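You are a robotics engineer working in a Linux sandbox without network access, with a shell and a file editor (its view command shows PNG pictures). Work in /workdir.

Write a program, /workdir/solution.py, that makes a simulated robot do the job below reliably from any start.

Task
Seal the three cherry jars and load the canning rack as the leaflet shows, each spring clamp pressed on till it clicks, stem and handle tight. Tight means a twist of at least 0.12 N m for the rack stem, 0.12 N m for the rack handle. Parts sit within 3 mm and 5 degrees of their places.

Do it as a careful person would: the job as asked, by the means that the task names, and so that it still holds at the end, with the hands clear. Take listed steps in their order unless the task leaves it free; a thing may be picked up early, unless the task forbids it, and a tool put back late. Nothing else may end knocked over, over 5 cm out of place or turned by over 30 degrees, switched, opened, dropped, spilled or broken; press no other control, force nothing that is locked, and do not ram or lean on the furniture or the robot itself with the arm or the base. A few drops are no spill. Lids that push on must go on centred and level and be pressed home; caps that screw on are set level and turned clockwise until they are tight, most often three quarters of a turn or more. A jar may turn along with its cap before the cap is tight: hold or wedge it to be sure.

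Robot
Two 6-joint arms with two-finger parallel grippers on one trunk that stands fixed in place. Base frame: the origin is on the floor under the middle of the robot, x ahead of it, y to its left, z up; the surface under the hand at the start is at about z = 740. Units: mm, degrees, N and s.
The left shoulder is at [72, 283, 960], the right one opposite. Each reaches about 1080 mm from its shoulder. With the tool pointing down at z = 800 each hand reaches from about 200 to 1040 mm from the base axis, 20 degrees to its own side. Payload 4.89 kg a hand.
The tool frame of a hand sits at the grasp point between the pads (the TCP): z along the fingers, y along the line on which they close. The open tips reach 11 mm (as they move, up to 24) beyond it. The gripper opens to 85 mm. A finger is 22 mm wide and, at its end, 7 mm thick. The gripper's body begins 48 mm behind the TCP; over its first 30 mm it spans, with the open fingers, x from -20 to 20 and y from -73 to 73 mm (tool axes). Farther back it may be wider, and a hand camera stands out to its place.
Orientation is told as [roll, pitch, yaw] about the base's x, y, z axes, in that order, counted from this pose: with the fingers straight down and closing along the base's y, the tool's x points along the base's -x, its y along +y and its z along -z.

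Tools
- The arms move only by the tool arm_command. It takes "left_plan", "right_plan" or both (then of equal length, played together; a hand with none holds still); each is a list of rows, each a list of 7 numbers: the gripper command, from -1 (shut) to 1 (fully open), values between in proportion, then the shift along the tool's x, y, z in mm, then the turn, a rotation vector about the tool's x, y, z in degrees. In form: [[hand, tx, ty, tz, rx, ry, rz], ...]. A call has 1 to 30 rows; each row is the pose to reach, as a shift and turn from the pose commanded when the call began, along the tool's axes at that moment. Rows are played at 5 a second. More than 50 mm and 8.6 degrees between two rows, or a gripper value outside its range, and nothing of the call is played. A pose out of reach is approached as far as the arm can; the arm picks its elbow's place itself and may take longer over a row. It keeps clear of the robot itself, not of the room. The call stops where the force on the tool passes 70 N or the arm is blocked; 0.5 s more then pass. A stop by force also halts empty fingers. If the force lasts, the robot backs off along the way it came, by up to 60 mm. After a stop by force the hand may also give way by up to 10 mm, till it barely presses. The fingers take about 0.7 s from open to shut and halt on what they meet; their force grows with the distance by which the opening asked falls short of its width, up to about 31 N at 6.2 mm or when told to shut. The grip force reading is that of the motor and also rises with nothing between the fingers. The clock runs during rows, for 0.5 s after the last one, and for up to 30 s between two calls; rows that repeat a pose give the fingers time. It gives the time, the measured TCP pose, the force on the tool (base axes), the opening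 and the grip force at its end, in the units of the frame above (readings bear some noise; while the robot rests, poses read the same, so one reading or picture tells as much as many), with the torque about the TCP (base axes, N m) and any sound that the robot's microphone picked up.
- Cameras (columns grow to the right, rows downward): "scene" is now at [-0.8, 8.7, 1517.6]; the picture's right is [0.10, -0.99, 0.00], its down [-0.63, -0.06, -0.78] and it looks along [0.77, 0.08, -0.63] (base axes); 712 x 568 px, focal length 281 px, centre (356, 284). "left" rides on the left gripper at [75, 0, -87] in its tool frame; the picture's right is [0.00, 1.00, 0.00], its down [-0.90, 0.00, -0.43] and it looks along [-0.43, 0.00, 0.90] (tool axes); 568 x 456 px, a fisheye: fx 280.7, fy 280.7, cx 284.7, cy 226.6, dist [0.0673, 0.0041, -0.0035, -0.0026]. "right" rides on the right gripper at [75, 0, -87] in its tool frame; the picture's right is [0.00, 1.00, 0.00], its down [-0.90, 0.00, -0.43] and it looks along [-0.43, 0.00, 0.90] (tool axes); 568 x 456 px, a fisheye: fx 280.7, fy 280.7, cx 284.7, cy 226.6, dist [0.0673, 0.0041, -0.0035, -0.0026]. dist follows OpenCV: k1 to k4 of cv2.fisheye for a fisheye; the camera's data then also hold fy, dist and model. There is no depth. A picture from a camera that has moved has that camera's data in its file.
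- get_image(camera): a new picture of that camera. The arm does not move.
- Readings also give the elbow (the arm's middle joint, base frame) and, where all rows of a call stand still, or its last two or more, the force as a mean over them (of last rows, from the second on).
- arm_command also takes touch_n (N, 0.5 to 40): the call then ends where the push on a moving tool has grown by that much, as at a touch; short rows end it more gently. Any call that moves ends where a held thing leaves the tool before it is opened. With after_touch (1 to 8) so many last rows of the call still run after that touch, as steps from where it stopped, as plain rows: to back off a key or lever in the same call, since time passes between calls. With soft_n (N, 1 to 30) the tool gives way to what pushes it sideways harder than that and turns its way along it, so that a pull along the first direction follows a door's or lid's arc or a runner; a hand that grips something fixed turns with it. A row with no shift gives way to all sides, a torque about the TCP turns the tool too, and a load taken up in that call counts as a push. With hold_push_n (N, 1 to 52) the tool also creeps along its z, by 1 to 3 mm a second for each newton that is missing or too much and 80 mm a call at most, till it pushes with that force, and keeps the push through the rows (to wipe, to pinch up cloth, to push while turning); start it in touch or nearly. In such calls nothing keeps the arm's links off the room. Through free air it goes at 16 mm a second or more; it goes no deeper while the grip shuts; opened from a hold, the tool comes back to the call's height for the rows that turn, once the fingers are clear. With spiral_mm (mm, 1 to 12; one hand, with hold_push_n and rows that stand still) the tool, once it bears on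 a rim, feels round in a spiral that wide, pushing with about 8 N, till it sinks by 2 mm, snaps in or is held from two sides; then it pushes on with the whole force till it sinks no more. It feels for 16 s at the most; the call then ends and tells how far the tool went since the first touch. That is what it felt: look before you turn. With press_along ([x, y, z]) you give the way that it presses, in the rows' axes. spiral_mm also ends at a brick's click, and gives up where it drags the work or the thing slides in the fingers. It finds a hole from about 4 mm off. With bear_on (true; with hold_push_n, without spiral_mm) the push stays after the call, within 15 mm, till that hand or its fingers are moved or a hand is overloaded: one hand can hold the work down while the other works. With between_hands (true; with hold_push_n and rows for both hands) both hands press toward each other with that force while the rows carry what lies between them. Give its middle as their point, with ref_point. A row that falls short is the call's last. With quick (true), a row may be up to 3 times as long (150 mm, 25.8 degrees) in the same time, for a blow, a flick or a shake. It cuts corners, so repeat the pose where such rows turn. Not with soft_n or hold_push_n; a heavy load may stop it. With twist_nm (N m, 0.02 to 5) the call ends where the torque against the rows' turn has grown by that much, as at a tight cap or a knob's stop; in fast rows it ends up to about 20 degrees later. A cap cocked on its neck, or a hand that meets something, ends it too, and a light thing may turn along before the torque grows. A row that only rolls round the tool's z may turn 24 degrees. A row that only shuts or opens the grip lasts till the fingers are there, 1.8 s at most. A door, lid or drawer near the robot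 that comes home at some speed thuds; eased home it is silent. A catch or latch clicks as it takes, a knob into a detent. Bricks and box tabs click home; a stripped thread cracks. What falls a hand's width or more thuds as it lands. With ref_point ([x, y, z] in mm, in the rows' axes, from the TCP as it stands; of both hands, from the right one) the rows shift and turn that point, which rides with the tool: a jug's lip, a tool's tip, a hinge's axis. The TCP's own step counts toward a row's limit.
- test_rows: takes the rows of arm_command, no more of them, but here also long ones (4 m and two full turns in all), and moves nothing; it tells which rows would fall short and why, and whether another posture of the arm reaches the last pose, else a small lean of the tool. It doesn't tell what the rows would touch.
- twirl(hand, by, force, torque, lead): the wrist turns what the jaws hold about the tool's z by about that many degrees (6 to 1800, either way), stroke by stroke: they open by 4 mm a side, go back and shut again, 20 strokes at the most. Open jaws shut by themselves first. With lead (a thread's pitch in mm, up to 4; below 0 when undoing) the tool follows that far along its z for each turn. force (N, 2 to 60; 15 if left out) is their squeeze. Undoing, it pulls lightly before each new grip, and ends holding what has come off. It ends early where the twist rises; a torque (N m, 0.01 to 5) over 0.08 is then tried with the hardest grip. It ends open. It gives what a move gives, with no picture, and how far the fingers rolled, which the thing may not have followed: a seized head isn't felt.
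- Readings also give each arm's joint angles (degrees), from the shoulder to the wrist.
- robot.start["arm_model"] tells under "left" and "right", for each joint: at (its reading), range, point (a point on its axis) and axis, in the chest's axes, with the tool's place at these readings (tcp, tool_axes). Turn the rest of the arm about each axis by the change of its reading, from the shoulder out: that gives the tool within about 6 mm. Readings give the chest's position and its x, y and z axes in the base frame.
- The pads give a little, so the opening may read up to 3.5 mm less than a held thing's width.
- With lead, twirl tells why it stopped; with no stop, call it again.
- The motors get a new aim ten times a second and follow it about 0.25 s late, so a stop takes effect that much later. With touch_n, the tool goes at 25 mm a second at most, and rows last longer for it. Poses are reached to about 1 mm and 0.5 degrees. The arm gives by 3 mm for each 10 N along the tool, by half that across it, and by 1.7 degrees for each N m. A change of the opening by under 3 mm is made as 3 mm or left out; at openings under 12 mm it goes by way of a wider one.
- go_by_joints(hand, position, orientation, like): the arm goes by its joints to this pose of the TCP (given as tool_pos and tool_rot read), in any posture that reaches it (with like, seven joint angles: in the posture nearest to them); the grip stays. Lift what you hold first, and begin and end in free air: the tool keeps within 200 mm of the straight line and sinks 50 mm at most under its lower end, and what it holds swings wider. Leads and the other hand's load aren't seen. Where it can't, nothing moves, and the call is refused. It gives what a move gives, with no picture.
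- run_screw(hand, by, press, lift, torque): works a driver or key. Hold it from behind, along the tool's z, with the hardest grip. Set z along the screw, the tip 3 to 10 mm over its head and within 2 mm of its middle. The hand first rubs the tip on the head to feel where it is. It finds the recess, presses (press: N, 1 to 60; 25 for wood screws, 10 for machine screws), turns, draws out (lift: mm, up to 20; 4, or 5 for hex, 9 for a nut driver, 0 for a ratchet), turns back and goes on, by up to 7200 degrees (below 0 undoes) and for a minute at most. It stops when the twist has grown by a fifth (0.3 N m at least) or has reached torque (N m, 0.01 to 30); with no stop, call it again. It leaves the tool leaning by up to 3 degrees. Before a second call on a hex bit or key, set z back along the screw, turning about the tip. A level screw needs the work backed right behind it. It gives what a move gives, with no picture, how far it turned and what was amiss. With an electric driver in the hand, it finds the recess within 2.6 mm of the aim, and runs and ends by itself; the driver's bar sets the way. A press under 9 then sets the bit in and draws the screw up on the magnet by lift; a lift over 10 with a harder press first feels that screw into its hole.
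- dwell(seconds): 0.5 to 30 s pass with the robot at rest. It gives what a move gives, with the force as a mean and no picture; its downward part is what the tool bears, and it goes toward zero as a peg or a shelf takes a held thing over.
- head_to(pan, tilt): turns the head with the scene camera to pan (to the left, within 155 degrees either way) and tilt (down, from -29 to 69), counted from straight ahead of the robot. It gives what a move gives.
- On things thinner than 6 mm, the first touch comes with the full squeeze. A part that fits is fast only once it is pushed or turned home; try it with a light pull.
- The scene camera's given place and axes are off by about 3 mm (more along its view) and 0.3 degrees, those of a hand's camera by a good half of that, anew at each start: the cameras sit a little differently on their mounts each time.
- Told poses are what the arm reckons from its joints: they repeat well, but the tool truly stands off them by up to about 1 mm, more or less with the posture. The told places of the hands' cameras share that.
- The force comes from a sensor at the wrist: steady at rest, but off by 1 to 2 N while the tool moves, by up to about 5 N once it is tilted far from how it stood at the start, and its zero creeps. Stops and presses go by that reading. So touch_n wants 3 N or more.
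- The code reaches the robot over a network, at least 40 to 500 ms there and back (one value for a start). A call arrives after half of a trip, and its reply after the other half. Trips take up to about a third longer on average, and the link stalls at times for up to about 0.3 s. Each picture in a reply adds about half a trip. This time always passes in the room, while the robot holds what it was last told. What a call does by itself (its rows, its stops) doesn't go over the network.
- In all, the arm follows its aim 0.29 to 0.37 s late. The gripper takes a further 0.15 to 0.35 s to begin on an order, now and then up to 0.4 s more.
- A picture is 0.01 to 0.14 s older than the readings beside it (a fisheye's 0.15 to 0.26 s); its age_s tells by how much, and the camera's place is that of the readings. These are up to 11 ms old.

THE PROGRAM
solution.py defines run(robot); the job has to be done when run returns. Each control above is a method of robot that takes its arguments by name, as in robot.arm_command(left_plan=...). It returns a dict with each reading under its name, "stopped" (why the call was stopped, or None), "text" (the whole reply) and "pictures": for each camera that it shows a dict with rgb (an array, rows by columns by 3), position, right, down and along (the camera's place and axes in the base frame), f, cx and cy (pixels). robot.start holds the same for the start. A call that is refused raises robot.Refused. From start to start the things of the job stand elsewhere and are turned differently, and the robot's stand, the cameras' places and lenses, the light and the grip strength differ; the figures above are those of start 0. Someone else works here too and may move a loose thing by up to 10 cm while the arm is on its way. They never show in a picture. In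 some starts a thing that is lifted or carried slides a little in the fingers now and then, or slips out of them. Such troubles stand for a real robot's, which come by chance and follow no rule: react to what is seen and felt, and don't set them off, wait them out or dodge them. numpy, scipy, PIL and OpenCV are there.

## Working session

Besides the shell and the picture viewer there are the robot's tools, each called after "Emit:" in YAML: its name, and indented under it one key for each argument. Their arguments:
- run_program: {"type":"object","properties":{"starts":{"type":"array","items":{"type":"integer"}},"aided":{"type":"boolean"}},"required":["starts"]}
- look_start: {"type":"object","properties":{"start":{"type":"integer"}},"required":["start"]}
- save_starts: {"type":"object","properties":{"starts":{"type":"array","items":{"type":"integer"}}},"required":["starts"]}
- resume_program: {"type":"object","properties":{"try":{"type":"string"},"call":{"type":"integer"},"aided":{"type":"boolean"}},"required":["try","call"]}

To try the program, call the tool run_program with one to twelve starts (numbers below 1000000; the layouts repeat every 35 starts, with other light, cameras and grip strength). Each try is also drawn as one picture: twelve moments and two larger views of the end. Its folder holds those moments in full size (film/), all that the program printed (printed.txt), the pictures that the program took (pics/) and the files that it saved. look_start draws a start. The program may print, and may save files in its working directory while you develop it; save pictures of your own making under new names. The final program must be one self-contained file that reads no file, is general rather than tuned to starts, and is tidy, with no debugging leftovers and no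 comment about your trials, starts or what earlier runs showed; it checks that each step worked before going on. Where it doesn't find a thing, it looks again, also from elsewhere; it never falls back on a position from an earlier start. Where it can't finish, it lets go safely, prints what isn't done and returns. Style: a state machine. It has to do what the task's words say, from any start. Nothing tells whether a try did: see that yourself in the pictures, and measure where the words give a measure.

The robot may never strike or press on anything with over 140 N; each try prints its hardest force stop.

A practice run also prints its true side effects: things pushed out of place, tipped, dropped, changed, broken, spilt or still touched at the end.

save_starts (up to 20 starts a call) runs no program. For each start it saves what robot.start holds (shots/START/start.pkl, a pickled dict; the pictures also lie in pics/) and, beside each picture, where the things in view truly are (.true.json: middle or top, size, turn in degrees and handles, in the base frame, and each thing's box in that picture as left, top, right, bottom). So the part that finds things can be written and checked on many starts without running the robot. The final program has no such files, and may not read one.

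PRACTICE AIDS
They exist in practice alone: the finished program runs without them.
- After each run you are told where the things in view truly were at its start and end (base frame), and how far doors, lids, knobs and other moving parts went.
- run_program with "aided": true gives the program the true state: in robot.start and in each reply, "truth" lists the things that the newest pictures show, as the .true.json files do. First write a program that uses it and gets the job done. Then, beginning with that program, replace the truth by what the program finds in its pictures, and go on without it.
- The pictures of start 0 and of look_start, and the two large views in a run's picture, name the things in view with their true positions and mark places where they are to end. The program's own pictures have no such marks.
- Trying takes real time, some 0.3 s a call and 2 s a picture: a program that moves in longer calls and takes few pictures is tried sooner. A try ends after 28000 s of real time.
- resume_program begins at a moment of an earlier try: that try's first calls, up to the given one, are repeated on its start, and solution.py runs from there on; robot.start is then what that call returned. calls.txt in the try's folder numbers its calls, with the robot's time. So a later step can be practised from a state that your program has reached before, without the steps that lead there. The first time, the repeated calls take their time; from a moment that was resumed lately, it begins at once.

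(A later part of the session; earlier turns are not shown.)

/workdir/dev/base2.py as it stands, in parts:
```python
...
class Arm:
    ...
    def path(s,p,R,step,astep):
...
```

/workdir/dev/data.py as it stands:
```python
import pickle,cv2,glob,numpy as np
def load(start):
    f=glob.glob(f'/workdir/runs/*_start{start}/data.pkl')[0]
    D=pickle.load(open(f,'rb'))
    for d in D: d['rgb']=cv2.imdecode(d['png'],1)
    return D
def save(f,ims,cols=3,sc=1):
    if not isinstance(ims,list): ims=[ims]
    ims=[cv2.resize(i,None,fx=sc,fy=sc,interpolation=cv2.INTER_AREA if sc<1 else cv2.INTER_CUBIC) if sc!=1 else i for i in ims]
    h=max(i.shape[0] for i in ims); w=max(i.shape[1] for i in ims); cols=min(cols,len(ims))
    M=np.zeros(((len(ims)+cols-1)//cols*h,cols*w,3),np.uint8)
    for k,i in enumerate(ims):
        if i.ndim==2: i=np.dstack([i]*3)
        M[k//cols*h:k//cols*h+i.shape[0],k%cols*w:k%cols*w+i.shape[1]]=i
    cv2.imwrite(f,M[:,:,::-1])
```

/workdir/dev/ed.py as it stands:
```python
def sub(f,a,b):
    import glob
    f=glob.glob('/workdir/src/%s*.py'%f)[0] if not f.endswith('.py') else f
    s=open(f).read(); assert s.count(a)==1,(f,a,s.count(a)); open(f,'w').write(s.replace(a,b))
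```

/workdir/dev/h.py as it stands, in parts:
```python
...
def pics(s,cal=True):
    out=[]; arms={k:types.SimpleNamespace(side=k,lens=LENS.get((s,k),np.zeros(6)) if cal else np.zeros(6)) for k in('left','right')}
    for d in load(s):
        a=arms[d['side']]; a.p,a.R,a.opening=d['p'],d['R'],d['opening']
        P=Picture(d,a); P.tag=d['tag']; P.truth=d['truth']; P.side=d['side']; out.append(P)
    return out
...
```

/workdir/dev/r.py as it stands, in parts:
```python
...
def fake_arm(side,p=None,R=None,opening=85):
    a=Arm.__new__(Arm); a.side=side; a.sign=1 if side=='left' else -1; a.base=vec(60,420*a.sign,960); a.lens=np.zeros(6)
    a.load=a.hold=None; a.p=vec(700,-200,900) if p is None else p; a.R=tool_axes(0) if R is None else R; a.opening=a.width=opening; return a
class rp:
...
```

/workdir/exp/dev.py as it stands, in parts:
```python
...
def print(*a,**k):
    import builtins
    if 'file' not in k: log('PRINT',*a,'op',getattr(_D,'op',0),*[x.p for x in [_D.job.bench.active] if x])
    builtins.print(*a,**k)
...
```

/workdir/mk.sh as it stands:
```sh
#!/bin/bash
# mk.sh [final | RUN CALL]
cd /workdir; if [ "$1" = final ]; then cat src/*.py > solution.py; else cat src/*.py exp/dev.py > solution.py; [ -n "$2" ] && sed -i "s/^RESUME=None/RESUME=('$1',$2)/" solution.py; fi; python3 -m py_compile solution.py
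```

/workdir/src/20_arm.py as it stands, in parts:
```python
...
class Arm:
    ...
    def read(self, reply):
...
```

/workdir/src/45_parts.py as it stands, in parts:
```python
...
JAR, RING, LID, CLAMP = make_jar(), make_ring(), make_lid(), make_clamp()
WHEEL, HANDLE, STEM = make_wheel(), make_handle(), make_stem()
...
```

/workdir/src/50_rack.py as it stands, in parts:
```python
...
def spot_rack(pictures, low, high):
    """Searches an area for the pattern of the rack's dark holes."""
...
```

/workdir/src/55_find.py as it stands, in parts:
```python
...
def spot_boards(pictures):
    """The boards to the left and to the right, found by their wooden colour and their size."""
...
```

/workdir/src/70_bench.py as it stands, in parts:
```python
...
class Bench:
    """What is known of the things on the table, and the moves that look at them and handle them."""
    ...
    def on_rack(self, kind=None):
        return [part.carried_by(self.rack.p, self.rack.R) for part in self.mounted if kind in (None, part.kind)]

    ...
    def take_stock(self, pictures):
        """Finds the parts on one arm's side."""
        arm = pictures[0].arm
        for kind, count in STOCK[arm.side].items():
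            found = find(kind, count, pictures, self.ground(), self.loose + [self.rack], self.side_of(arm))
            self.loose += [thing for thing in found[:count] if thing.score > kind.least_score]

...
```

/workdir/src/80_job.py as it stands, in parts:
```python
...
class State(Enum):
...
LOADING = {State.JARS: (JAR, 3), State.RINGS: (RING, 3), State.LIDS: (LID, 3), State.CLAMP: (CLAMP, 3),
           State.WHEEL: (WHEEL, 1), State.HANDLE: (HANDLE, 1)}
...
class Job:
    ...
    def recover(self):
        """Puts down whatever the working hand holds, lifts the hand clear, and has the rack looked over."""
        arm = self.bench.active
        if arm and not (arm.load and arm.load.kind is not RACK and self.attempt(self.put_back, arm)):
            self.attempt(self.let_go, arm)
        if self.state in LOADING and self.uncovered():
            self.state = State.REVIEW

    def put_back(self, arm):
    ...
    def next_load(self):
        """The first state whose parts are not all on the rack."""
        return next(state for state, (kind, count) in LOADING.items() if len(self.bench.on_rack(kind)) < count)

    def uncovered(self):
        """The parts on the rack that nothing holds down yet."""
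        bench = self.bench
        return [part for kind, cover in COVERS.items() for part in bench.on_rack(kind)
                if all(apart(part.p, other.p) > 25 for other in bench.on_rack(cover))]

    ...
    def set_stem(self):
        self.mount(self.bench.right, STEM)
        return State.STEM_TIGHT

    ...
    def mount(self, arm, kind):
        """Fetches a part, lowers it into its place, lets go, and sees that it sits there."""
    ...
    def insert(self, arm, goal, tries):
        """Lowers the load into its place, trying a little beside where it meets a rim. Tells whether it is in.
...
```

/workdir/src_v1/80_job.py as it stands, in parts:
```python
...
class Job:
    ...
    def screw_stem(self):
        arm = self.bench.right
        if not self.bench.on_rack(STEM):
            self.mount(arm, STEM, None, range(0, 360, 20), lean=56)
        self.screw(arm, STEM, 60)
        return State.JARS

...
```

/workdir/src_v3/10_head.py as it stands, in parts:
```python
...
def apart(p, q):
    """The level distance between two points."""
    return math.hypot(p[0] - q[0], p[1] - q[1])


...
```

```bash
cd /workdir; cat dev/r.py; cat dev/ed.py; ls dev exp; ls runs/026_start70; cat lg.sh
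```

```text
import glob,types,time,pickle,os,sys
for f in sorted(glob.glob('/workdir/src/[1-7]*.py')): exec(compile(open(f).read(),f,'exec'))
from data import save
np.set_printoptions(precision=1,suppress=True,linewidth=200)
K={k.name:k for k in(JAR,RING,LID,CLAMP,WHEEL,HANDLE,STEM,RACK)}
def fake_arm(side,p=None,R=None,opening=85):
    a=Arm.__new__(Arm); a.side=side; a.sign=1 if side=='left' else -1; a.base=vec(60,420*a.sign,960); a.lens=np.zeros(6)
    a.load=a.hold=None; a.p=vec(700,-200,900) if p is None else p; a.R=tool_axes(0) if R is None else R; a.opening=a.width=opening; return a
class rp:
    def __init__(s,run): s.D=pickle.load(open(glob.glob('/workdir/runs/%s/pics.pkl'%run)[0],'rb'))
    def __len__(s): return len(s.D)
    def __getitem__(s,n):
        d=s.D[n]; a=fake_arm(d['side'],d['p'],d['R'],d['opening']); a.lens=d['lens']
        P=Picture(dict(d['data'],rgb=cv2.imdecode(d['png'],1)),a); P.truth=d['truth']; P.call=d['call']; P.n=n
        P.held=d['held'] and Thing(K[d['held'][0]],*d['held'][1:]); return P
def ck(run,call=None):
    C=pickle.load(open(glob.glob('/workdir/runs/%s/ck.pkl'%run)[0],'rb')); c=C[max(k for k in C if call is None or k<=call)]
    u=lambda L:[Thing(K[n],p,R) for n,p,R,*_ in L]
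    b=Bench.__new__(Bench); b.arms=b.left,b.right=fake_arm('left'),fake_arm('right')
    b.boards=[Thing(k,p,R) for k,(n,p,R,*_) in zip((BOARD,PARTS_BOARD),c['boards'])]; b.rack=c['rack'] and u(c['rack'])[0]; b.loose=u(c['loose']); b.mounted=u(c['mounted']); return b
def overlay(thing,p,half=50,size=200,draw=True,more=()):
    uv=p.project(thing.middle); h=half*p.focal[0]/np.linalg.norm(thing.middle-p.position); k=size/2/h
    im=cv2.warpAffine(p.rgb,np.array([[1/k,0,uv[0]-h],[0,1/k,uv[1]-h]]),(size,size),flags=cv2.INTER_CUBIC|cv2.WARP_INVERSE_MAP)
    for t in [thing,*more]:
      c=edge_candidates(t,p,3) if draw else None
      if c:
        g=(c[3]*np.exp(-.5*(c[2]/c[4])**2)).max(1)
        for q,v in zip((p.project(c[0])-uv+h)*k,g): cv2.circle(im,(int(round(q[0])),int(round(q[1]))),1 if size>260 else 0,(0,255,0) if v>.3 else (0,80,255),-1)
    cv2.putText(im,'#%d %.2f t%d'%(getattr(p,'n',0),thing.score,thing.tilt),(2,11),0,.4,(255,0,255),1)
    return im
def d_(t): return 'None' if t is None else '%s %s t%.0f y%.0f s%.2f'%(t.kind.name,t.p,t.tilt,t.yaw,t.score)
def sub(f,a,b):
    import glob
    f=glob.glob('/workdir/src/%s*.py'%f)[0] if not f.endswith('.py') else f
    s=open(f).read(); assert s.count(a)==1,(f,a,s.count(a)); open(f,'w').write(s.replace(a,b))
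dev:
base0.py
base1.py
base2.py
cam.py
crops.py
data.py
e1.py
e2.py
e3.py
e4.py
e5.py
ed.py
h.py
lens.pkl
mont.py
r.py
scenes.pkl
t1.py
t10.py
t11.py
t12.py
t13.py
t14.py
t15.py
t16.py
t17.py
t18.py
t2.py
t20.py
t21.py
t22.py
t23.py
t24.py
t25.py
t26.py
t27.py
t28.py
t3.py
t4.py
t5.py
t6.py
t7.py
t8.py
t9.py
t_rack.py

exp:
collect.py
dev.py
g.py
x_drop.py
x_ring.py
x_skip.py
calls.txt
ck.pkl
film
film.png
log.txt
pics
pics.pkl
printed.txt
solution.py
#!/bin/bash
# lg.sh RUN FROM TO [grep -v pattern]
awk -v a=$2 -v b=$3 '$1>=a && $1<=b' runs/$1/log.txt | grep -v "${4:-push 12\|push 25}" | sed 's/stopped in row [0-9]* //; s/; the comm.*//' | cut -c1-140
```

```bash
cd /workdir; cat > /tmp/e6.py <<'EOF'
exec(open('/workdir/dev/ed.py').read())
sub('80','''        if self.state in LOADING and self.uncovered():
            self.state = State.REVIEW
''','''        if self.state in LOADING:
            self.state = State.REVIEW if self.uncovered() else self.next_load()
''')
sub('80','''        """The first state whose parts are not all on the rack."""
        return next(state for state, (kind, count) in LOADING.items() if len(self.bench.on_rack(kind)) < count)
''','''        """The state that follows from what is on the rack."""
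        counts = Counter(part.kind for part in self.bench.mounted)
        if counts[CLAMP] > self.clamps_home:
            return State.CLICK
        return next((state for state, (kind, count) in LOADING.items() if counts[kind] < count), State.HANDLE_TIGHT)
''')
sub('80','''        self.mount(self.bench.right, STEM)
''','''        if not self.bench.on_rack(STEM):
            self.mount(self.bench.right, STEM)
''')
sub('dev/r.py' if 0 else '/workdir/dev/r.py',"b.mounted=u(c['mounted']); return b","b.mounted=u(c['mounted']); b.blocked=[]; b.rounds=0; return b")
EOF
python3 /tmp/e6.py
cat > dev/t30.py <<'EOF'
import sys; sys.path.insert(0,'/workdir/dev')
exec(open('/workdir/dev/r.py').read())
cv2.setNumThreads(1)
for run in sys.argv[1:]:
    P=rp(run); pics=[P[n] for n in range(20)]
    t0=time.process_time()
    b=Bench.__new__(Bench); b.arms=b.left,b.right=fake_arm('left'),fake_arm('right'); b.mounted=[]; b.loose=[]
    b.boards=spot_boards(pics); b.rack=spot_rack(pics,(450,-250),(1050,350))
    T={}
    for p in pics:
        for t in p.truth or []: T[t['name']]=t
    for side,arm in ((pics[:10],b.right),(pics[10:],b.left)):
        for p in side: p.arm=arm
        b.take_stock(side)
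    out=[]
    for t in b.loose:
        n,d=min(((n,apart(t.middle,v['centre'])) for n,v in T.items() if t.kind.name in n),key=lambda x:x[1])
        out.append('%s%s %.2f/%d'%('!!' if d>12 else '',t.kind.name[:2],t.score,d))
    print(run,len(b.loose),'cpu %.0f'%(time.process_time()-t0),' '.join(out),flush=True)
EOF
cd dev; (OMP_NUM_THREADS=1 python3 t30.py 026_start7{0,1,2,3,4,5} 028_start9{0,1,2} > /tmp/a.txt 2>&1 &) ; OMP_NUM_THREADS=1 timeout 560 python3 t30.py 026_start7{6,7,8,9} 026_start8{0,1} 028_start9{3,4,5} > /tmp/b.txt 2>&1; sleep 15; cat /tmp/a.txt /tmp/b.txt
```

```text
026_start70 15 cpu 35 wh 0.71/2 ha 0.78/1 st 0.70/1 !!cl 0.60/317 cl 0.53/5 !!cl 0.50/50 !!ja 0.49/161 ja 0.42/1 !!ja 0.41/141 ri 0.68/4 !!ri 0.63/96 !!ri 0.61/195 !!li 0.61/80 li 0.56/0 !!li 0.49/92
026_start71 15 cpu 36 wh 0.67/0 ha 0.77/0 st 0.78/0 cl 0.60/4 !!cl 0.51/232 !!cl 0.42/157 ja 0.48/2 !!ja 0.42/185 !!ja 0.41/91 !!ri 0.62/96 ri 0.61/3 !!ri 0.55/196 !!li 0.65/85 li 0.64/1 !!li 0.61/100
026_start72 15 cpu 48 wh 0.77/2 ha 0.84/3 st 0.47/2 cl 0.56/3 !!cl 0.50/136 !!cl 0.40/242 !!ja 0.38/142 ja 0.36/4 !!ja 0.36/122 ri 0.76/3 !!ri 0.73/97 !!ri 0.69/197 li 0.59/2 !!li 0.51/264 !!li 0.50/376
026_start73 15 cpu 44 wh 0.72/4 ha 0.63/4 st 0.64/4 !!cl 0.48/281 cl 0.38/6 !!cl 0.36/255 !!ja 0.46/87 !!ja 0.45/264 ja 0.43/2 ri 0.52/4 !!ri 0.50/95 !!ri 0.43/196 li 0.56/0 !!li 0.53/94 !!li 0.51/117
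026_start74 15 cpu 35 wh 0.66/0 ha 0.54/3 st 0.74/0 !!cl 0.68/238 cl 0.58/3 !!cl 0.51/323 !!ja 0.47/111 ja 0.42/2 !!ja 0.39/299 !!ri 0.73/94 ri 0.62/6 !!ri 0.52/194 li 0.63/3 !!li 0.60/192 !!li 0.52/101
026_start75 15 cpu 36 wh 0.73/0 ha 0.73/1 st 0.70/0 cl 0.52/4 !!cl 0.41/108 !!cl 0.39/217 !!ja 0.46/132 !!ja 0.45/262 ja 0.37/1 ri 0.72/5 !!ri 0.68/95 !!ri 0.65/195 li 0.60/1 !!li 0.58/199 !!li 0.57/94
028_start90 14 cpu 39 wh 0.76/2 ha 0.69/1 st 0.62/2 !!cl 0.47/108 cl 0.42/0 !!ja 0.40/160 ja 0.40/2 !!ja 0.38/267 ri 0.65/5 !!ri 0.64/94 !!ri 0.64/194 !!li 0.58/168 !!li 0.55/83 li 0.50/1
028_start91 15 cpu 30 wh 0.73/2 ha 0.69/3 st 0.70/2 !!cl 0.52/109 !!cl 0.48/217 cl 0.40/0 ja 0.61/1 !!ja 0.49/260 !!ja 0.48/107 ri 0.72/4 !!ri 0.69/96 !!ri 0.65/196 !!li 0.66/98 !!li 0.51/97 li 0.51/1
028_start92 15 cpu 37 wh 0.70/0 ha 0.66/2 st 0.65/0 cl 0.55/4 !!cl 0.50/72 !!cl 0.42/151 ja 0.43/1 !!ja 0.40/119 !!ja 0.39/317 !!ri 0.53/96 !!ri 0.52/196 ri 0.51/3 !!li 0.62/96 !!li 0.53/363 li 0.43/0
026_start76 15 cpu 33 wh 0.62/3 ha 0.76/2 st 0.73/3 !!cl 0.56/156 !!cl 0.54/207 cl 0.40/5 !!ja 0.48/85 !!ja 0.46/160 ja 0.46/1 ri 0.78/5 !!ri 0.70/94 !!ri 0.69/194 !!li 0.64/186 li 0.64/1 !!li 0.57/97
026_start77 15 cpu 39 wh 0.73/2 ha 0.64/1 st 0.83/2 cl 0.48/5 !!cl 0.42/95 !!cl 0.41/185 !!ja 0.44/107 !!ja 0.44/204 ja 0.43/0 ri 0.71/4 !!ri 0.62/195 !!ri 0.60/95 !!li 0.54/101 li 0.50/0 !!li 0.48/191
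026_start78 14 cpu 41 wh 0.73/2 ha 0.60/2 st 0.77/3 !!cl 0.48/112 cl 0.43/4 !!cl 0.40/186 !!ja 0.42/231 ja 0.32/2 ri 0.71/3 !!ri 0.63/196 !!ri 0.51/97 !!li 0.50/397 li 0.49/2 !!li 0.48/123
026_start79 15 cpu 38 wh 0.70/0 ha 0.64/1 st 0.65/1 !!cl 0.53/203 cl 0.50/4 !!cl 0.35/33 ja 0.46/2 !!ja 0.42/110 !!ja 0.35/140 ri 0.74/6 !!ri 0.67/94 !!ri 0.67/194 li 0.62/2 !!li 0.58/98 !!li 0.56/97
026_start80 14 cpu 42 wh 0.66/1 ha 0.78/0 st 0.77/0 cl 0.44/2 !!cl 0.41/187 !!ja 0.47/234 !!ja 0.43/85 ja 0.40/2 ri 0.71/3 !!ri 0.66/96 !!ri 0.61/196 !!li 0.60/99 !!li 0.56/100 li 0.55/0
026_start81 13 cpu 35 wh 0.67/4 ha 0.61/4 st 0.65/3 !!cl 0.40/258 !!ja 0.48/82 !!ja 0.46/288 ja 0.45/2 ri 0.64/5 !!ri 0.63/95 !!ri 0.58/194 !!li 0.61/199 li 0.60/1 !!li 0.59/98
028_start93 15 cpu 35 wh 0.75/0 ha 0.75/1 st 0.61/0 !!cl 0.48/69 cl 0.46/2 !!cl 0.38/249 !!ja 0.48/87 !!ja 0.47/193 ja 0.45/1 ri 0.78/4 !!ri 0.71/195 !!ri 0.70/95 li 0.72/1 !!li 0.62/72 !!li 0.60/172
028_start94 14 cpu 53 wh 0.67/2 ha 0.54/2 st 0.61/1 !!cl 0.44/122 cl 0.38/4 !!ja 0.40/112 !!ja 0.35/161 ja 0.35/1 ri 0.57/3 !!ri 0.50/196 !!ri 0.49/97 li 0.48/1 !!li 0.47/101 !!li 0.40/198
028_start95 14 cpu 41 wh 0.73/1 ha 0.70/1 st 0.49/2 cl 0.51/5 !!cl 0.38/79 ja 0.46/3 !!ja 0.45/239 !!ja 0.42/101 ri 0.74/2 !!ri 0.68/97 !!ri 0.63/197 li 0.65/2 !!li 0.62/201 !!li 0.59/102
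```

```bash
cd /workdir/dev; sed -i "s/T\[t\['name'\]\]=t/T[t['name']+str(np.round(t['centre'],-1))]=t/" t30.py; (OMP_NUM_THREADS=1 python3 t30.py 026_start7{0,1,2,3,4,5} 028_start9{0,1,2} > /tmp/a.txt 2>&1 &) ; OMP_NUM_THREADS=1 timeout 560 python3 t30.py 026_start7{6,7,8,9} 026_start8{0,1} 028_start9{3,4,5} > /tmp/b.txt 2>&1; sleep 15; cat /tmp/a.txt /tmp/b.txt | grep -o '^[0-9a-z_]* [0-9]*\|!![a-z]* [0-9./]*' | tr '\n' ' '
```

```text
026_start70 15 026_start71 15 026_start72 15 026_start73 15 !!cl 0.36/32 026_start74 15 026_start75 15 !!cl 0.39/217 028_start90 14 028_start91 15 028_start92 15 026_start76 15 026_start77 15 026_start78 14 026_start79 15 !!cl 0.35/33 026_start80 14 026_start81 13 028_start93 15 028_start94 14 028_start95 14 
```

```bash
cd /workdir; rm -rf src_v4; cp -r src src_v4; ./mk.sh && cat exp/x_drop.py >> solution.py; python3 -m py_compile solution.py
```

```text
(no output)
```

Emit:
run_program:
  starts: [96,97,98,99,100,101]
  aided: true

```text
start 96: the program ran to its end; ended at 1370 s after 794 calls; force stops 0; side effects: none; picture: runs/029_start96/film.png
truly, at the start (base frame, mm): canning rack middle [789.0, 134.0, 752.0], turned -81.0 degrees; cherry jar middle [659.0, 527.0, 785.0], turned 7.0 degrees; rubber ring middle [669.0, 432.0, 757.0], turned 180.0 degrees; glass lid middle [673.0, 344.0, 753.0], turned -90.0 degrees; cherry jar middle [748.0, 543.0, 785.0], turned 104.0 degrees; rubber ring middle [769.0, 432.0, 757.0], turned 180.0 degrees; glass lid middle [777.0, 324.0, 753.0], turned 126.0 degrees; cherry jar middle [869.0, 550.0, 785.0], turned 132.0 degrees; rubber ring middle [869.0, 431.0, 757.0], turned 180.0 degrees; glass lid middle [873.0, 343.0, 753.0], turned -90.0 degrees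; retainer wheel middle [689.0, -249.0, 754.0], turned 31.0 degrees; spring clamp middle [593.0, -103.0, 747.0], turned -74.0 degrees; spring clamp middle [720.0, -60.0, 768.0], turned -90.0 degrees; spring clamp middle [789.0, -18.0, 755.0], turned -17.0 degrees; rack stem middle [875.0, -60.0, 802.0], turned -90.0 degrees; rack handle middle [888.0, -233.0, 764.0], turned -35.0 degrees
truly, at the end (base frame, mm): canning rack middle [553.0, 149.0, 752.0], turned -29.0 degrees; cherry jar middle [527.0, 101.0, 784.0], turned -71.0 degrees; rubber ring middle [526.0, 97.0, 814.0], turned -116.0 degrees; glass lid middle [528.0, 101.0, 821.0], turned -116.0 degrees; cherry jar middle [609.0, 150.0, 784.0], turned 30.0 degrees; rubber ring middle [612.0, 150.0, 814.0], turned 1.0 degrees; glass lid middle [608.0, 150.0, 821.0], turned 84.0 degrees; cherry jar middle [526.0, 197.0, 784.0], turned -173.0 degrees; rubber ring middle [524.0, 200.0, 814.0], turned 122.0 degrees; glass lid middle [873.0, 343.0, 753.0], turned -90.0 degrees; retainer wheel middle [689.0, -249.0, 754.0], turned 31.0 degrees; spring clamp middle [593.0, -103.0, 747.0], turned -74.0 degrees; spring clamp middle [720.0, -60.0, 768.0], turned -90.0 degrees; spring clamp middle [791.0, -12.0, 755.0], turned -13.0 degrees; rack stem middle [553.0, 149.0, 806.0], turned -99.0 degrees; rack handle middle [888.0, -233.0, 764.0], turned -35.0 degrees
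Not done: laying the rings on, putting the lids on, setting the clamps on, pressing the clamps home, putting the wheel on, setting the handle on, screwing the handle tight, checking the loaded rack

start 97: the program ran to its end; ended at 974 s after 646 calls; force stops 0; side effects: none; picture: runs/029_start97/film.png
truly, at the start (base frame, mm): canning rack middle [881.0, 47.0, 752.0], turned -95.0 degrees; cherry jar middle [798.0, 424.0, 785.0], turned 8.0 degrees; rubber ring middle [771.0, 305.0, 757.0], turned 180.0 degrees; glass lid middle [775.0, 217.0, 753.0], turned -90.0 degrees; cherry jar middle [876.0, 496.0, 767.0], turned -175.0 degrees; rubber ring middle [871.0, 305.0, 757.0], turned 180.0 degrees; glass lid middle [875.0, 217.0, 753.0], turned -90.0 degrees; cherry jar middle [967.0, 423.0, 785.0], turned 83.0 degrees; rubber ring middle [971.0, 305.0, 757.0], turned 180.0 degrees; glass lid middle [975.0, 217.0, 753.0], turned -90.0 degrees; retainer wheel middle [771.0, -354.0, 754.0], turned 157.0 degrees; spring clamp middle [765.0, -210.0, 768.0], turned -90.0 degrees; spring clamp middle [886.0, -274.0, 755.0], turned -116.0 degrees; spring clamp middle [860.0, -147.0, 754.0], turned -63.0 degrees; rack stem middle [975.0, -210.0, 802.0], turned -90.0 degrees; rack handle middle [968.0, -412.0, 764.0], turned -178.0 degrees
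truly, at the end (base frame, mm): canning rack middle [653.0, 10.0, 752.0], turned -149.0 degrees; cherry jar middle [625.0, 57.0, 784.0], turned -27.0 degrees; rubber ring middle [622.0, 61.0, 814.0], turned 121.0 degrees; glass lid middle [775.0, 217.0, 753.0], turned -90.0 degrees; cherry jar middle [626.0, -37.0, 784.0], turned 80.0 degrees; rubber ring middle [688.0, 62.0, 755.0], turned 153.0 degrees; glass lid middle [875.0, 217.0, 753.0], turned -90.0 degrees; cherry jar middle [707.0, 11.0, 784.0], turned 94.0 degrees; rubber ring middle [624.0, -39.0, 814.0], turned -120.0 degrees; glass lid middle [975.0, 217.0, 753.0], turned -90.0 degrees; retainer wheel middle [771.0, -354.0, 754.0], turned 157.0 degrees; spring clamp middle [765.0, -210.0, 768.0], turned -90.0 degrees; spring clamp middle [886.0, -274.0, 755.0], turned -116.0 degrees; spring clamp middle [860.0, -146.0, 754.0], turned -63.0 degrees; rack stem middle [653.0, 10.0, 806.0], turned -69.0 degrees; rack handle middle [968.0, -412.0, 764.0], turned -178.0 degrees
truly, parts that move: kitchen door lever turns from 0 (shut) to 40 (open) degrees: -0 at the start, -0 to -0 on the way, -0 at the end
Not done: laying the rings on, putting the lids on, setting the clamps on, pressing the clamps home, putting the wheel on, setting the handle on, screwing the handle tight, checking the loaded rack

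start 98: the program ran to its end; ended at 1913 s after 1117 calls; force stops 0; side effects: none; picture: runs/029_start98/film.png
truly, at the start (base frame, mm): canning rack middle [800.0, 79.0, 752.0], turned -90.0 degrees; cherry jar middle [655.0, 460.0, 781.0], turned -130.0 degrees; rubber ring middle [721.0, 355.0, 757.0], turned 180.0 degrees; glass lid middle [725.0, 267.0, 753.0], turned -90.0 degrees; cherry jar middle [851.0, 502.0, 781.0], turned 126.0 degrees; rubber ring middle [821.0, 355.0, 757.0], turned 180.0 degrees; glass lid middle [800.0, 240.0, 753.0], turned -93.0 degrees; cherry jar middle [990.0, 448.0, 782.0], turned 152.0 degrees; rubber ring middle [921.0, 355.0, 757.0], turned 180.0 degrees; glass lid middle [925.0, 267.0, 753.0], turned -90.0 degrees; retainer wheel middle [734.0, -308.0, 754.0], turned 68.0 degrees; spring clamp middle [704.0, -104.0, 752.0], turned -175.0 degrees; spring clamp middle [820.0, -206.0, 755.0], turned 150.0 degrees; spring clamp middle [927.0, -240.0, 755.0], turned 54.0 degrees; rack stem middle [925.0, -160.0, 802.0], turned -90.0 degrees; rack handle middle [930.0, -333.0, 764.0], turned -30.0 degrees
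truly, at the end (base frame, mm): canning rack middle [604.0, 57.0, 752.0], turned -149.0 degrees; cherry jar middle [575.0, 103.0, 784.0], turned -156.0 degrees; rubber ring middle [573.0, 107.0, 814.0], turned 121.0 degrees; glass lid middle [579.0, 8.0, 821.0], turned -13.0 degrees; cherry jar middle [579.0, 9.0, 784.0], turned 82.0 degrees; rubber ring middle [577.0, 5.0, 814.0], turned -120.0 degrees; glass lid middle [576.0, 102.0, 821.0], turned -112.0 degrees; cherry jar middle [659.0, 58.0, 784.0], turned 127.0 degrees; rubber ring middle [663.0, 59.0, 814.0], turned 2.0 degrees; glass lid middle [659.0, 59.0, 821.0], turned -129.0 degrees; retainer wheel middle [734.0, -308.0, 754.0], turned 68.0 degrees; spring clamp middle [575.0, 103.0, 820.0], turned -149.0 degrees; spring clamp middle [817.0, -195.0, 755.0], turned 142.0 degrees; spring clamp middle [928.0, -240.0, 755.0], turned 54.0 degrees; rack stem middle [604.0, 57.0, 806.0], turned -99.0 degrees; rack handle middle [930.0, -333.0, 764.0], turned -30.0 degrees
Not done: setting the clamps on, pressing the clamps home, putting the wheel on, setting the handle on, screwing the handle tight, checking the loaded rack

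start 99: the program ran to its end; ended at 496 s after 258 calls; force stops 0; side effects: none; picture: runs/029_start99/film.png
truly, at the start (base frame, mm): canning rack middle [869.0, 172.0, 752.0], turned -169.0 degrees; cherry jar middle [740.0, 603.0, 781.0], turned 71.0 degrees; rubber ring middle [771.0, 455.0, 757.0], turned 180.0 degrees; glass lid middle [775.0, 367.0, 753.0], turned -90.0 degrees; cherry jar middle [875.0, 540.0, 785.0], turned -90.0 degrees; rubber ring middle [871.0, 455.0, 757.0], turned 180.0 degrees; glass lid middle [875.0, 367.0, 753.0], turned -90.0 degrees; cherry jar middle [1011.0, 543.0, 785.0], turned 90.0 degrees; rubber ring middle [971.0, 455.0, 757.0], turned 180.0 degrees; glass lid middle [975.0, 367.0, 753.0], turned -90.0 degrees; retainer wheel middle [767.0, -218.0, 754.0], turned -63.0 degrees; spring clamp middle [754.0, -54.0, 768.0], turned -92.0 degrees; spring clamp middle [884.0, -160.0, 755.0], turned 69.0 degrees; spring clamp middle [881.0, 3.0, 754.0], turned 78.0 degrees; rack stem middle [964.0, -60.0, 802.0], turned -92.0 degrees; rack handle middle [904.0, -258.0, 764.0], turned 28.0 degrees
truly, at the end (base frame, mm): canning rack middle [649.0, 162.0, 752.0], turned -149.0 degrees; cherry jar middle [740.0, 603.0, 781.0], turned 71.0 degrees; rubber ring middle [771.0, 455.0, 757.0], turned 180.0 degrees; glass lid middle [775.0, 367.0, 753.0], turned -90.0 degrees; cherry jar middle [875.0, 540.0, 785.0], turned -90.0 degrees; rubber ring middle [871.0, 455.0, 757.0], turned 180.0 degrees; glass lid middle [875.0, 367.0, 753.0], turned -90.0 degrees; cherry jar middle [1011.0, 543.0, 785.0], turned 90.0 degrees; rubber ring middle [971.0, 455.0, 757.0], turned 180.0 degrees;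 glass lid middle [975.0, 367.0, 753.0], turned -90.0 degrees; retainer wheel middle [767.0, -218.0, 754.0], turned -63.0 degrees; spring clamp middle [754.0, -54.0, 768.0], turned -92.0 degrees; spring clamp middle [884.0, -160.0, 755.0], turned 69.0 degrees; spring clamp middle [881.0, 3.0, 754.0], turned 78.0 degrees; rack stem middle [1041.0, -59.0, 754.0], turned 50.0 degrees; rack handle middle [904.0, -258.0, 764.0], turned 28.0 degrees
Not done: setting the stem on the rack, screwing the stem tight, seating the jars, laying the rings on, putting the lids on, setting the clamps on, pressing the clamps home, putting the wheel on, setting the handle on, screwing the handle tight, checking the loaded rack

start 100: the program ran to its end; ended at 2438 s after 1528 calls; force stops 0; side effects: none; picture: runs/029_start100/film.png
truly, at the start (base frame, mm): canning rack middle [841.0, 75.0, 752.0], turned -88.0 degrees; cherry jar middle [544.0, 426.0, 777.0], turned -165.0 degrees; rubber ring middle [721.0, 355.0, 757.0], turned 180.0 degrees; glass lid middle [723.0, 226.0, 753.0], turned -116.0 degrees; cherry jar middle [826.0, 464.0, 785.0], turned 120.0 degrees; rubber ring middle [821.0, 355.0, 757.0], turned 180.0 degrees; glass lid middle [825.0, 267.0, 753.0], turned -90.0 degrees; cherry jar middle [939.0, 503.0, 781.0], turned -105.0 degrees; rubber ring middle [921.0, 355.0, 757.0], turned 180.0 degrees; glass lid middle [915.0, 273.0, 753.0], turned -42.0 degrees; retainer wheel middle [714.0, -292.0, 754.0], turned -71.0 degrees; spring clamp middle [702.0, -99.0, 754.0], turned -82.0 degrees; spring clamp middle [892.0, -335.0, 755.0], turned -169.0 degrees; spring clamp middle [962.0, -162.0, 755.0], turned -90.0 degrees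; rack stem middle [925.0, -160.0, 802.0], turned -90.0 degrees; rack handle middle [902.0, -220.0, 764.0], turned -34.0 degrees
truly, at the end (base frame, mm): canning rack middle [602.0, 58.0, 752.0], turned -151.0 degrees; cherry jar middle [575.0, 106.0, 784.0], turned 145.0 degrees; rubber ring middle [572.0, 109.0, 814.0], turned 118.0 degrees; glass lid middle [574.0, 106.0, 821.0], turned -78.0 degrees; cherry jar middle [656.0, 57.0, 784.0], turned 88.0 degrees; rubber ring middle [571.0, 8.0, 814.0], turned -122.0 degrees; glass lid middle [572.0, 10.0, 821.0], turned -122.0 degrees; cherry jar middle [572.0, 11.0, 784.0], turned -168.0 degrees; rubber ring middle [660.0, 58.0, 814.0], turned -1.0 degrees; glass lid middle [656.0, 57.0, 821.0], turned 48.0 degrees; retainer wheel middle [601.0, 59.0, 844.0], turned -33.0 degrees; spring clamp middle [572.0, 11.0, 820.0], turned 29.0 degrees; spring clamp middle [656.0, 57.0, 820.0], turned -151.0 degrees; spring clamp middle [575.0, 106.0, 820.0], turned 29.0 degrees; rack stem middle [602.0, 58.0, 806.0], turned 59.0 degrees; rack handle middle [602.0, 58.0, 867.0], turned 179.0 degrees

start 101: the program ran to its end; ended at 2216 s after 1219 calls; force stops 0; side effects: none; picture: runs/029_start101/film.png
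truly, at the start (base frame, mm): canning rack middle [760.0, 58.0, 752.0], turned -87.0 degrees; cherry jar middle [744.0, 461.0, 785.0], turned -41.0 degrees; rubber ring middle [721.0, 355.0, 757.0], turned 180.0 degrees; glass lid middle [767.0, 283.0, 753.0], turned 174.0 degrees; cherry jar middle [825.0, 440.0, 785.0], turned -90.0 degrees; rubber ring middle [821.0, 355.0, 757.0], turned 180.0 degrees; glass lid middle [847.0, 238.0, 753.0], turned -116.0 degrees; cherry jar middle [987.0, 493.0, 782.0], turned 148.0 degrees; rubber ring middle [921.0, 355.0, 757.0], turned 180.0 degrees; glass lid middle [933.0, 232.0, 753.0], turned 0.0 degrees; retainer wheel middle [722.0, -359.0, 754.0], turned -137.0 degrees; spring clamp middle [657.0, -216.0, 753.0], turned 157.0 degrees; spring clamp middle [905.0, -255.0, 755.0], turned -155.0 degrees; spring clamp middle [806.0, -97.0, 754.0], turned 84.0 degrees; rack stem middle [925.0, -160.0, 802.0], turned -90.0 degrees; rack handle middle [954.0, -347.0, 764.0], turned 27.0 degrees
truly, at the end (base frame, mm): canning rack middle [604.0, 59.0, 752.0], turned -148.0 degrees; cherry jar middle [575.0, 105.0, 784.0], turned -79.0 degrees; rubber ring middle [572.0, 108.0, 814.0], turned 124.0 degrees; glass lid middle [575.0, 104.0, 826.0], turned 31.0 degrees; cherry jar middle [579.0, 11.0, 784.0], turned -104.0 degrees; rubber ring middle [577.0, 8.0, 814.0], turned -118.0 degrees; glass lid middle [579.0, 10.0, 821.0], turned -140.0 degrees; cherry jar middle [658.0, 61.0, 784.0], turned 157.0 degrees; rubber ring middle [662.0, 62.0, 814.0], turned 2.0 degrees; glass lid middle [659.0, 61.0, 821.0], turned -30.0 degrees; retainer wheel middle [722.0, -359.0, 754.0], turned -137.0 degrees; spring clamp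 middle [573.0, 106.0, 821.0], turned -137.0 degrees; spring clamp middle [905.0, -255.0, 755.0], turned -155.0 degrees; spring clamp middle [531.0, -294.0, 747.0], turned 59.0 degrees; rack stem middle [604.0, 59.0, 806.0], turned -88.0 degrees; rack handle middle [954.0, -347.0, 764.0], turned 27.0 degrees
Not done: laying the rings on, putting the lids on, setting the clamps on, pressing the clamps home, putting the wheel on, setting the handle on, screwing the handle tight, checking the loaded rack
```

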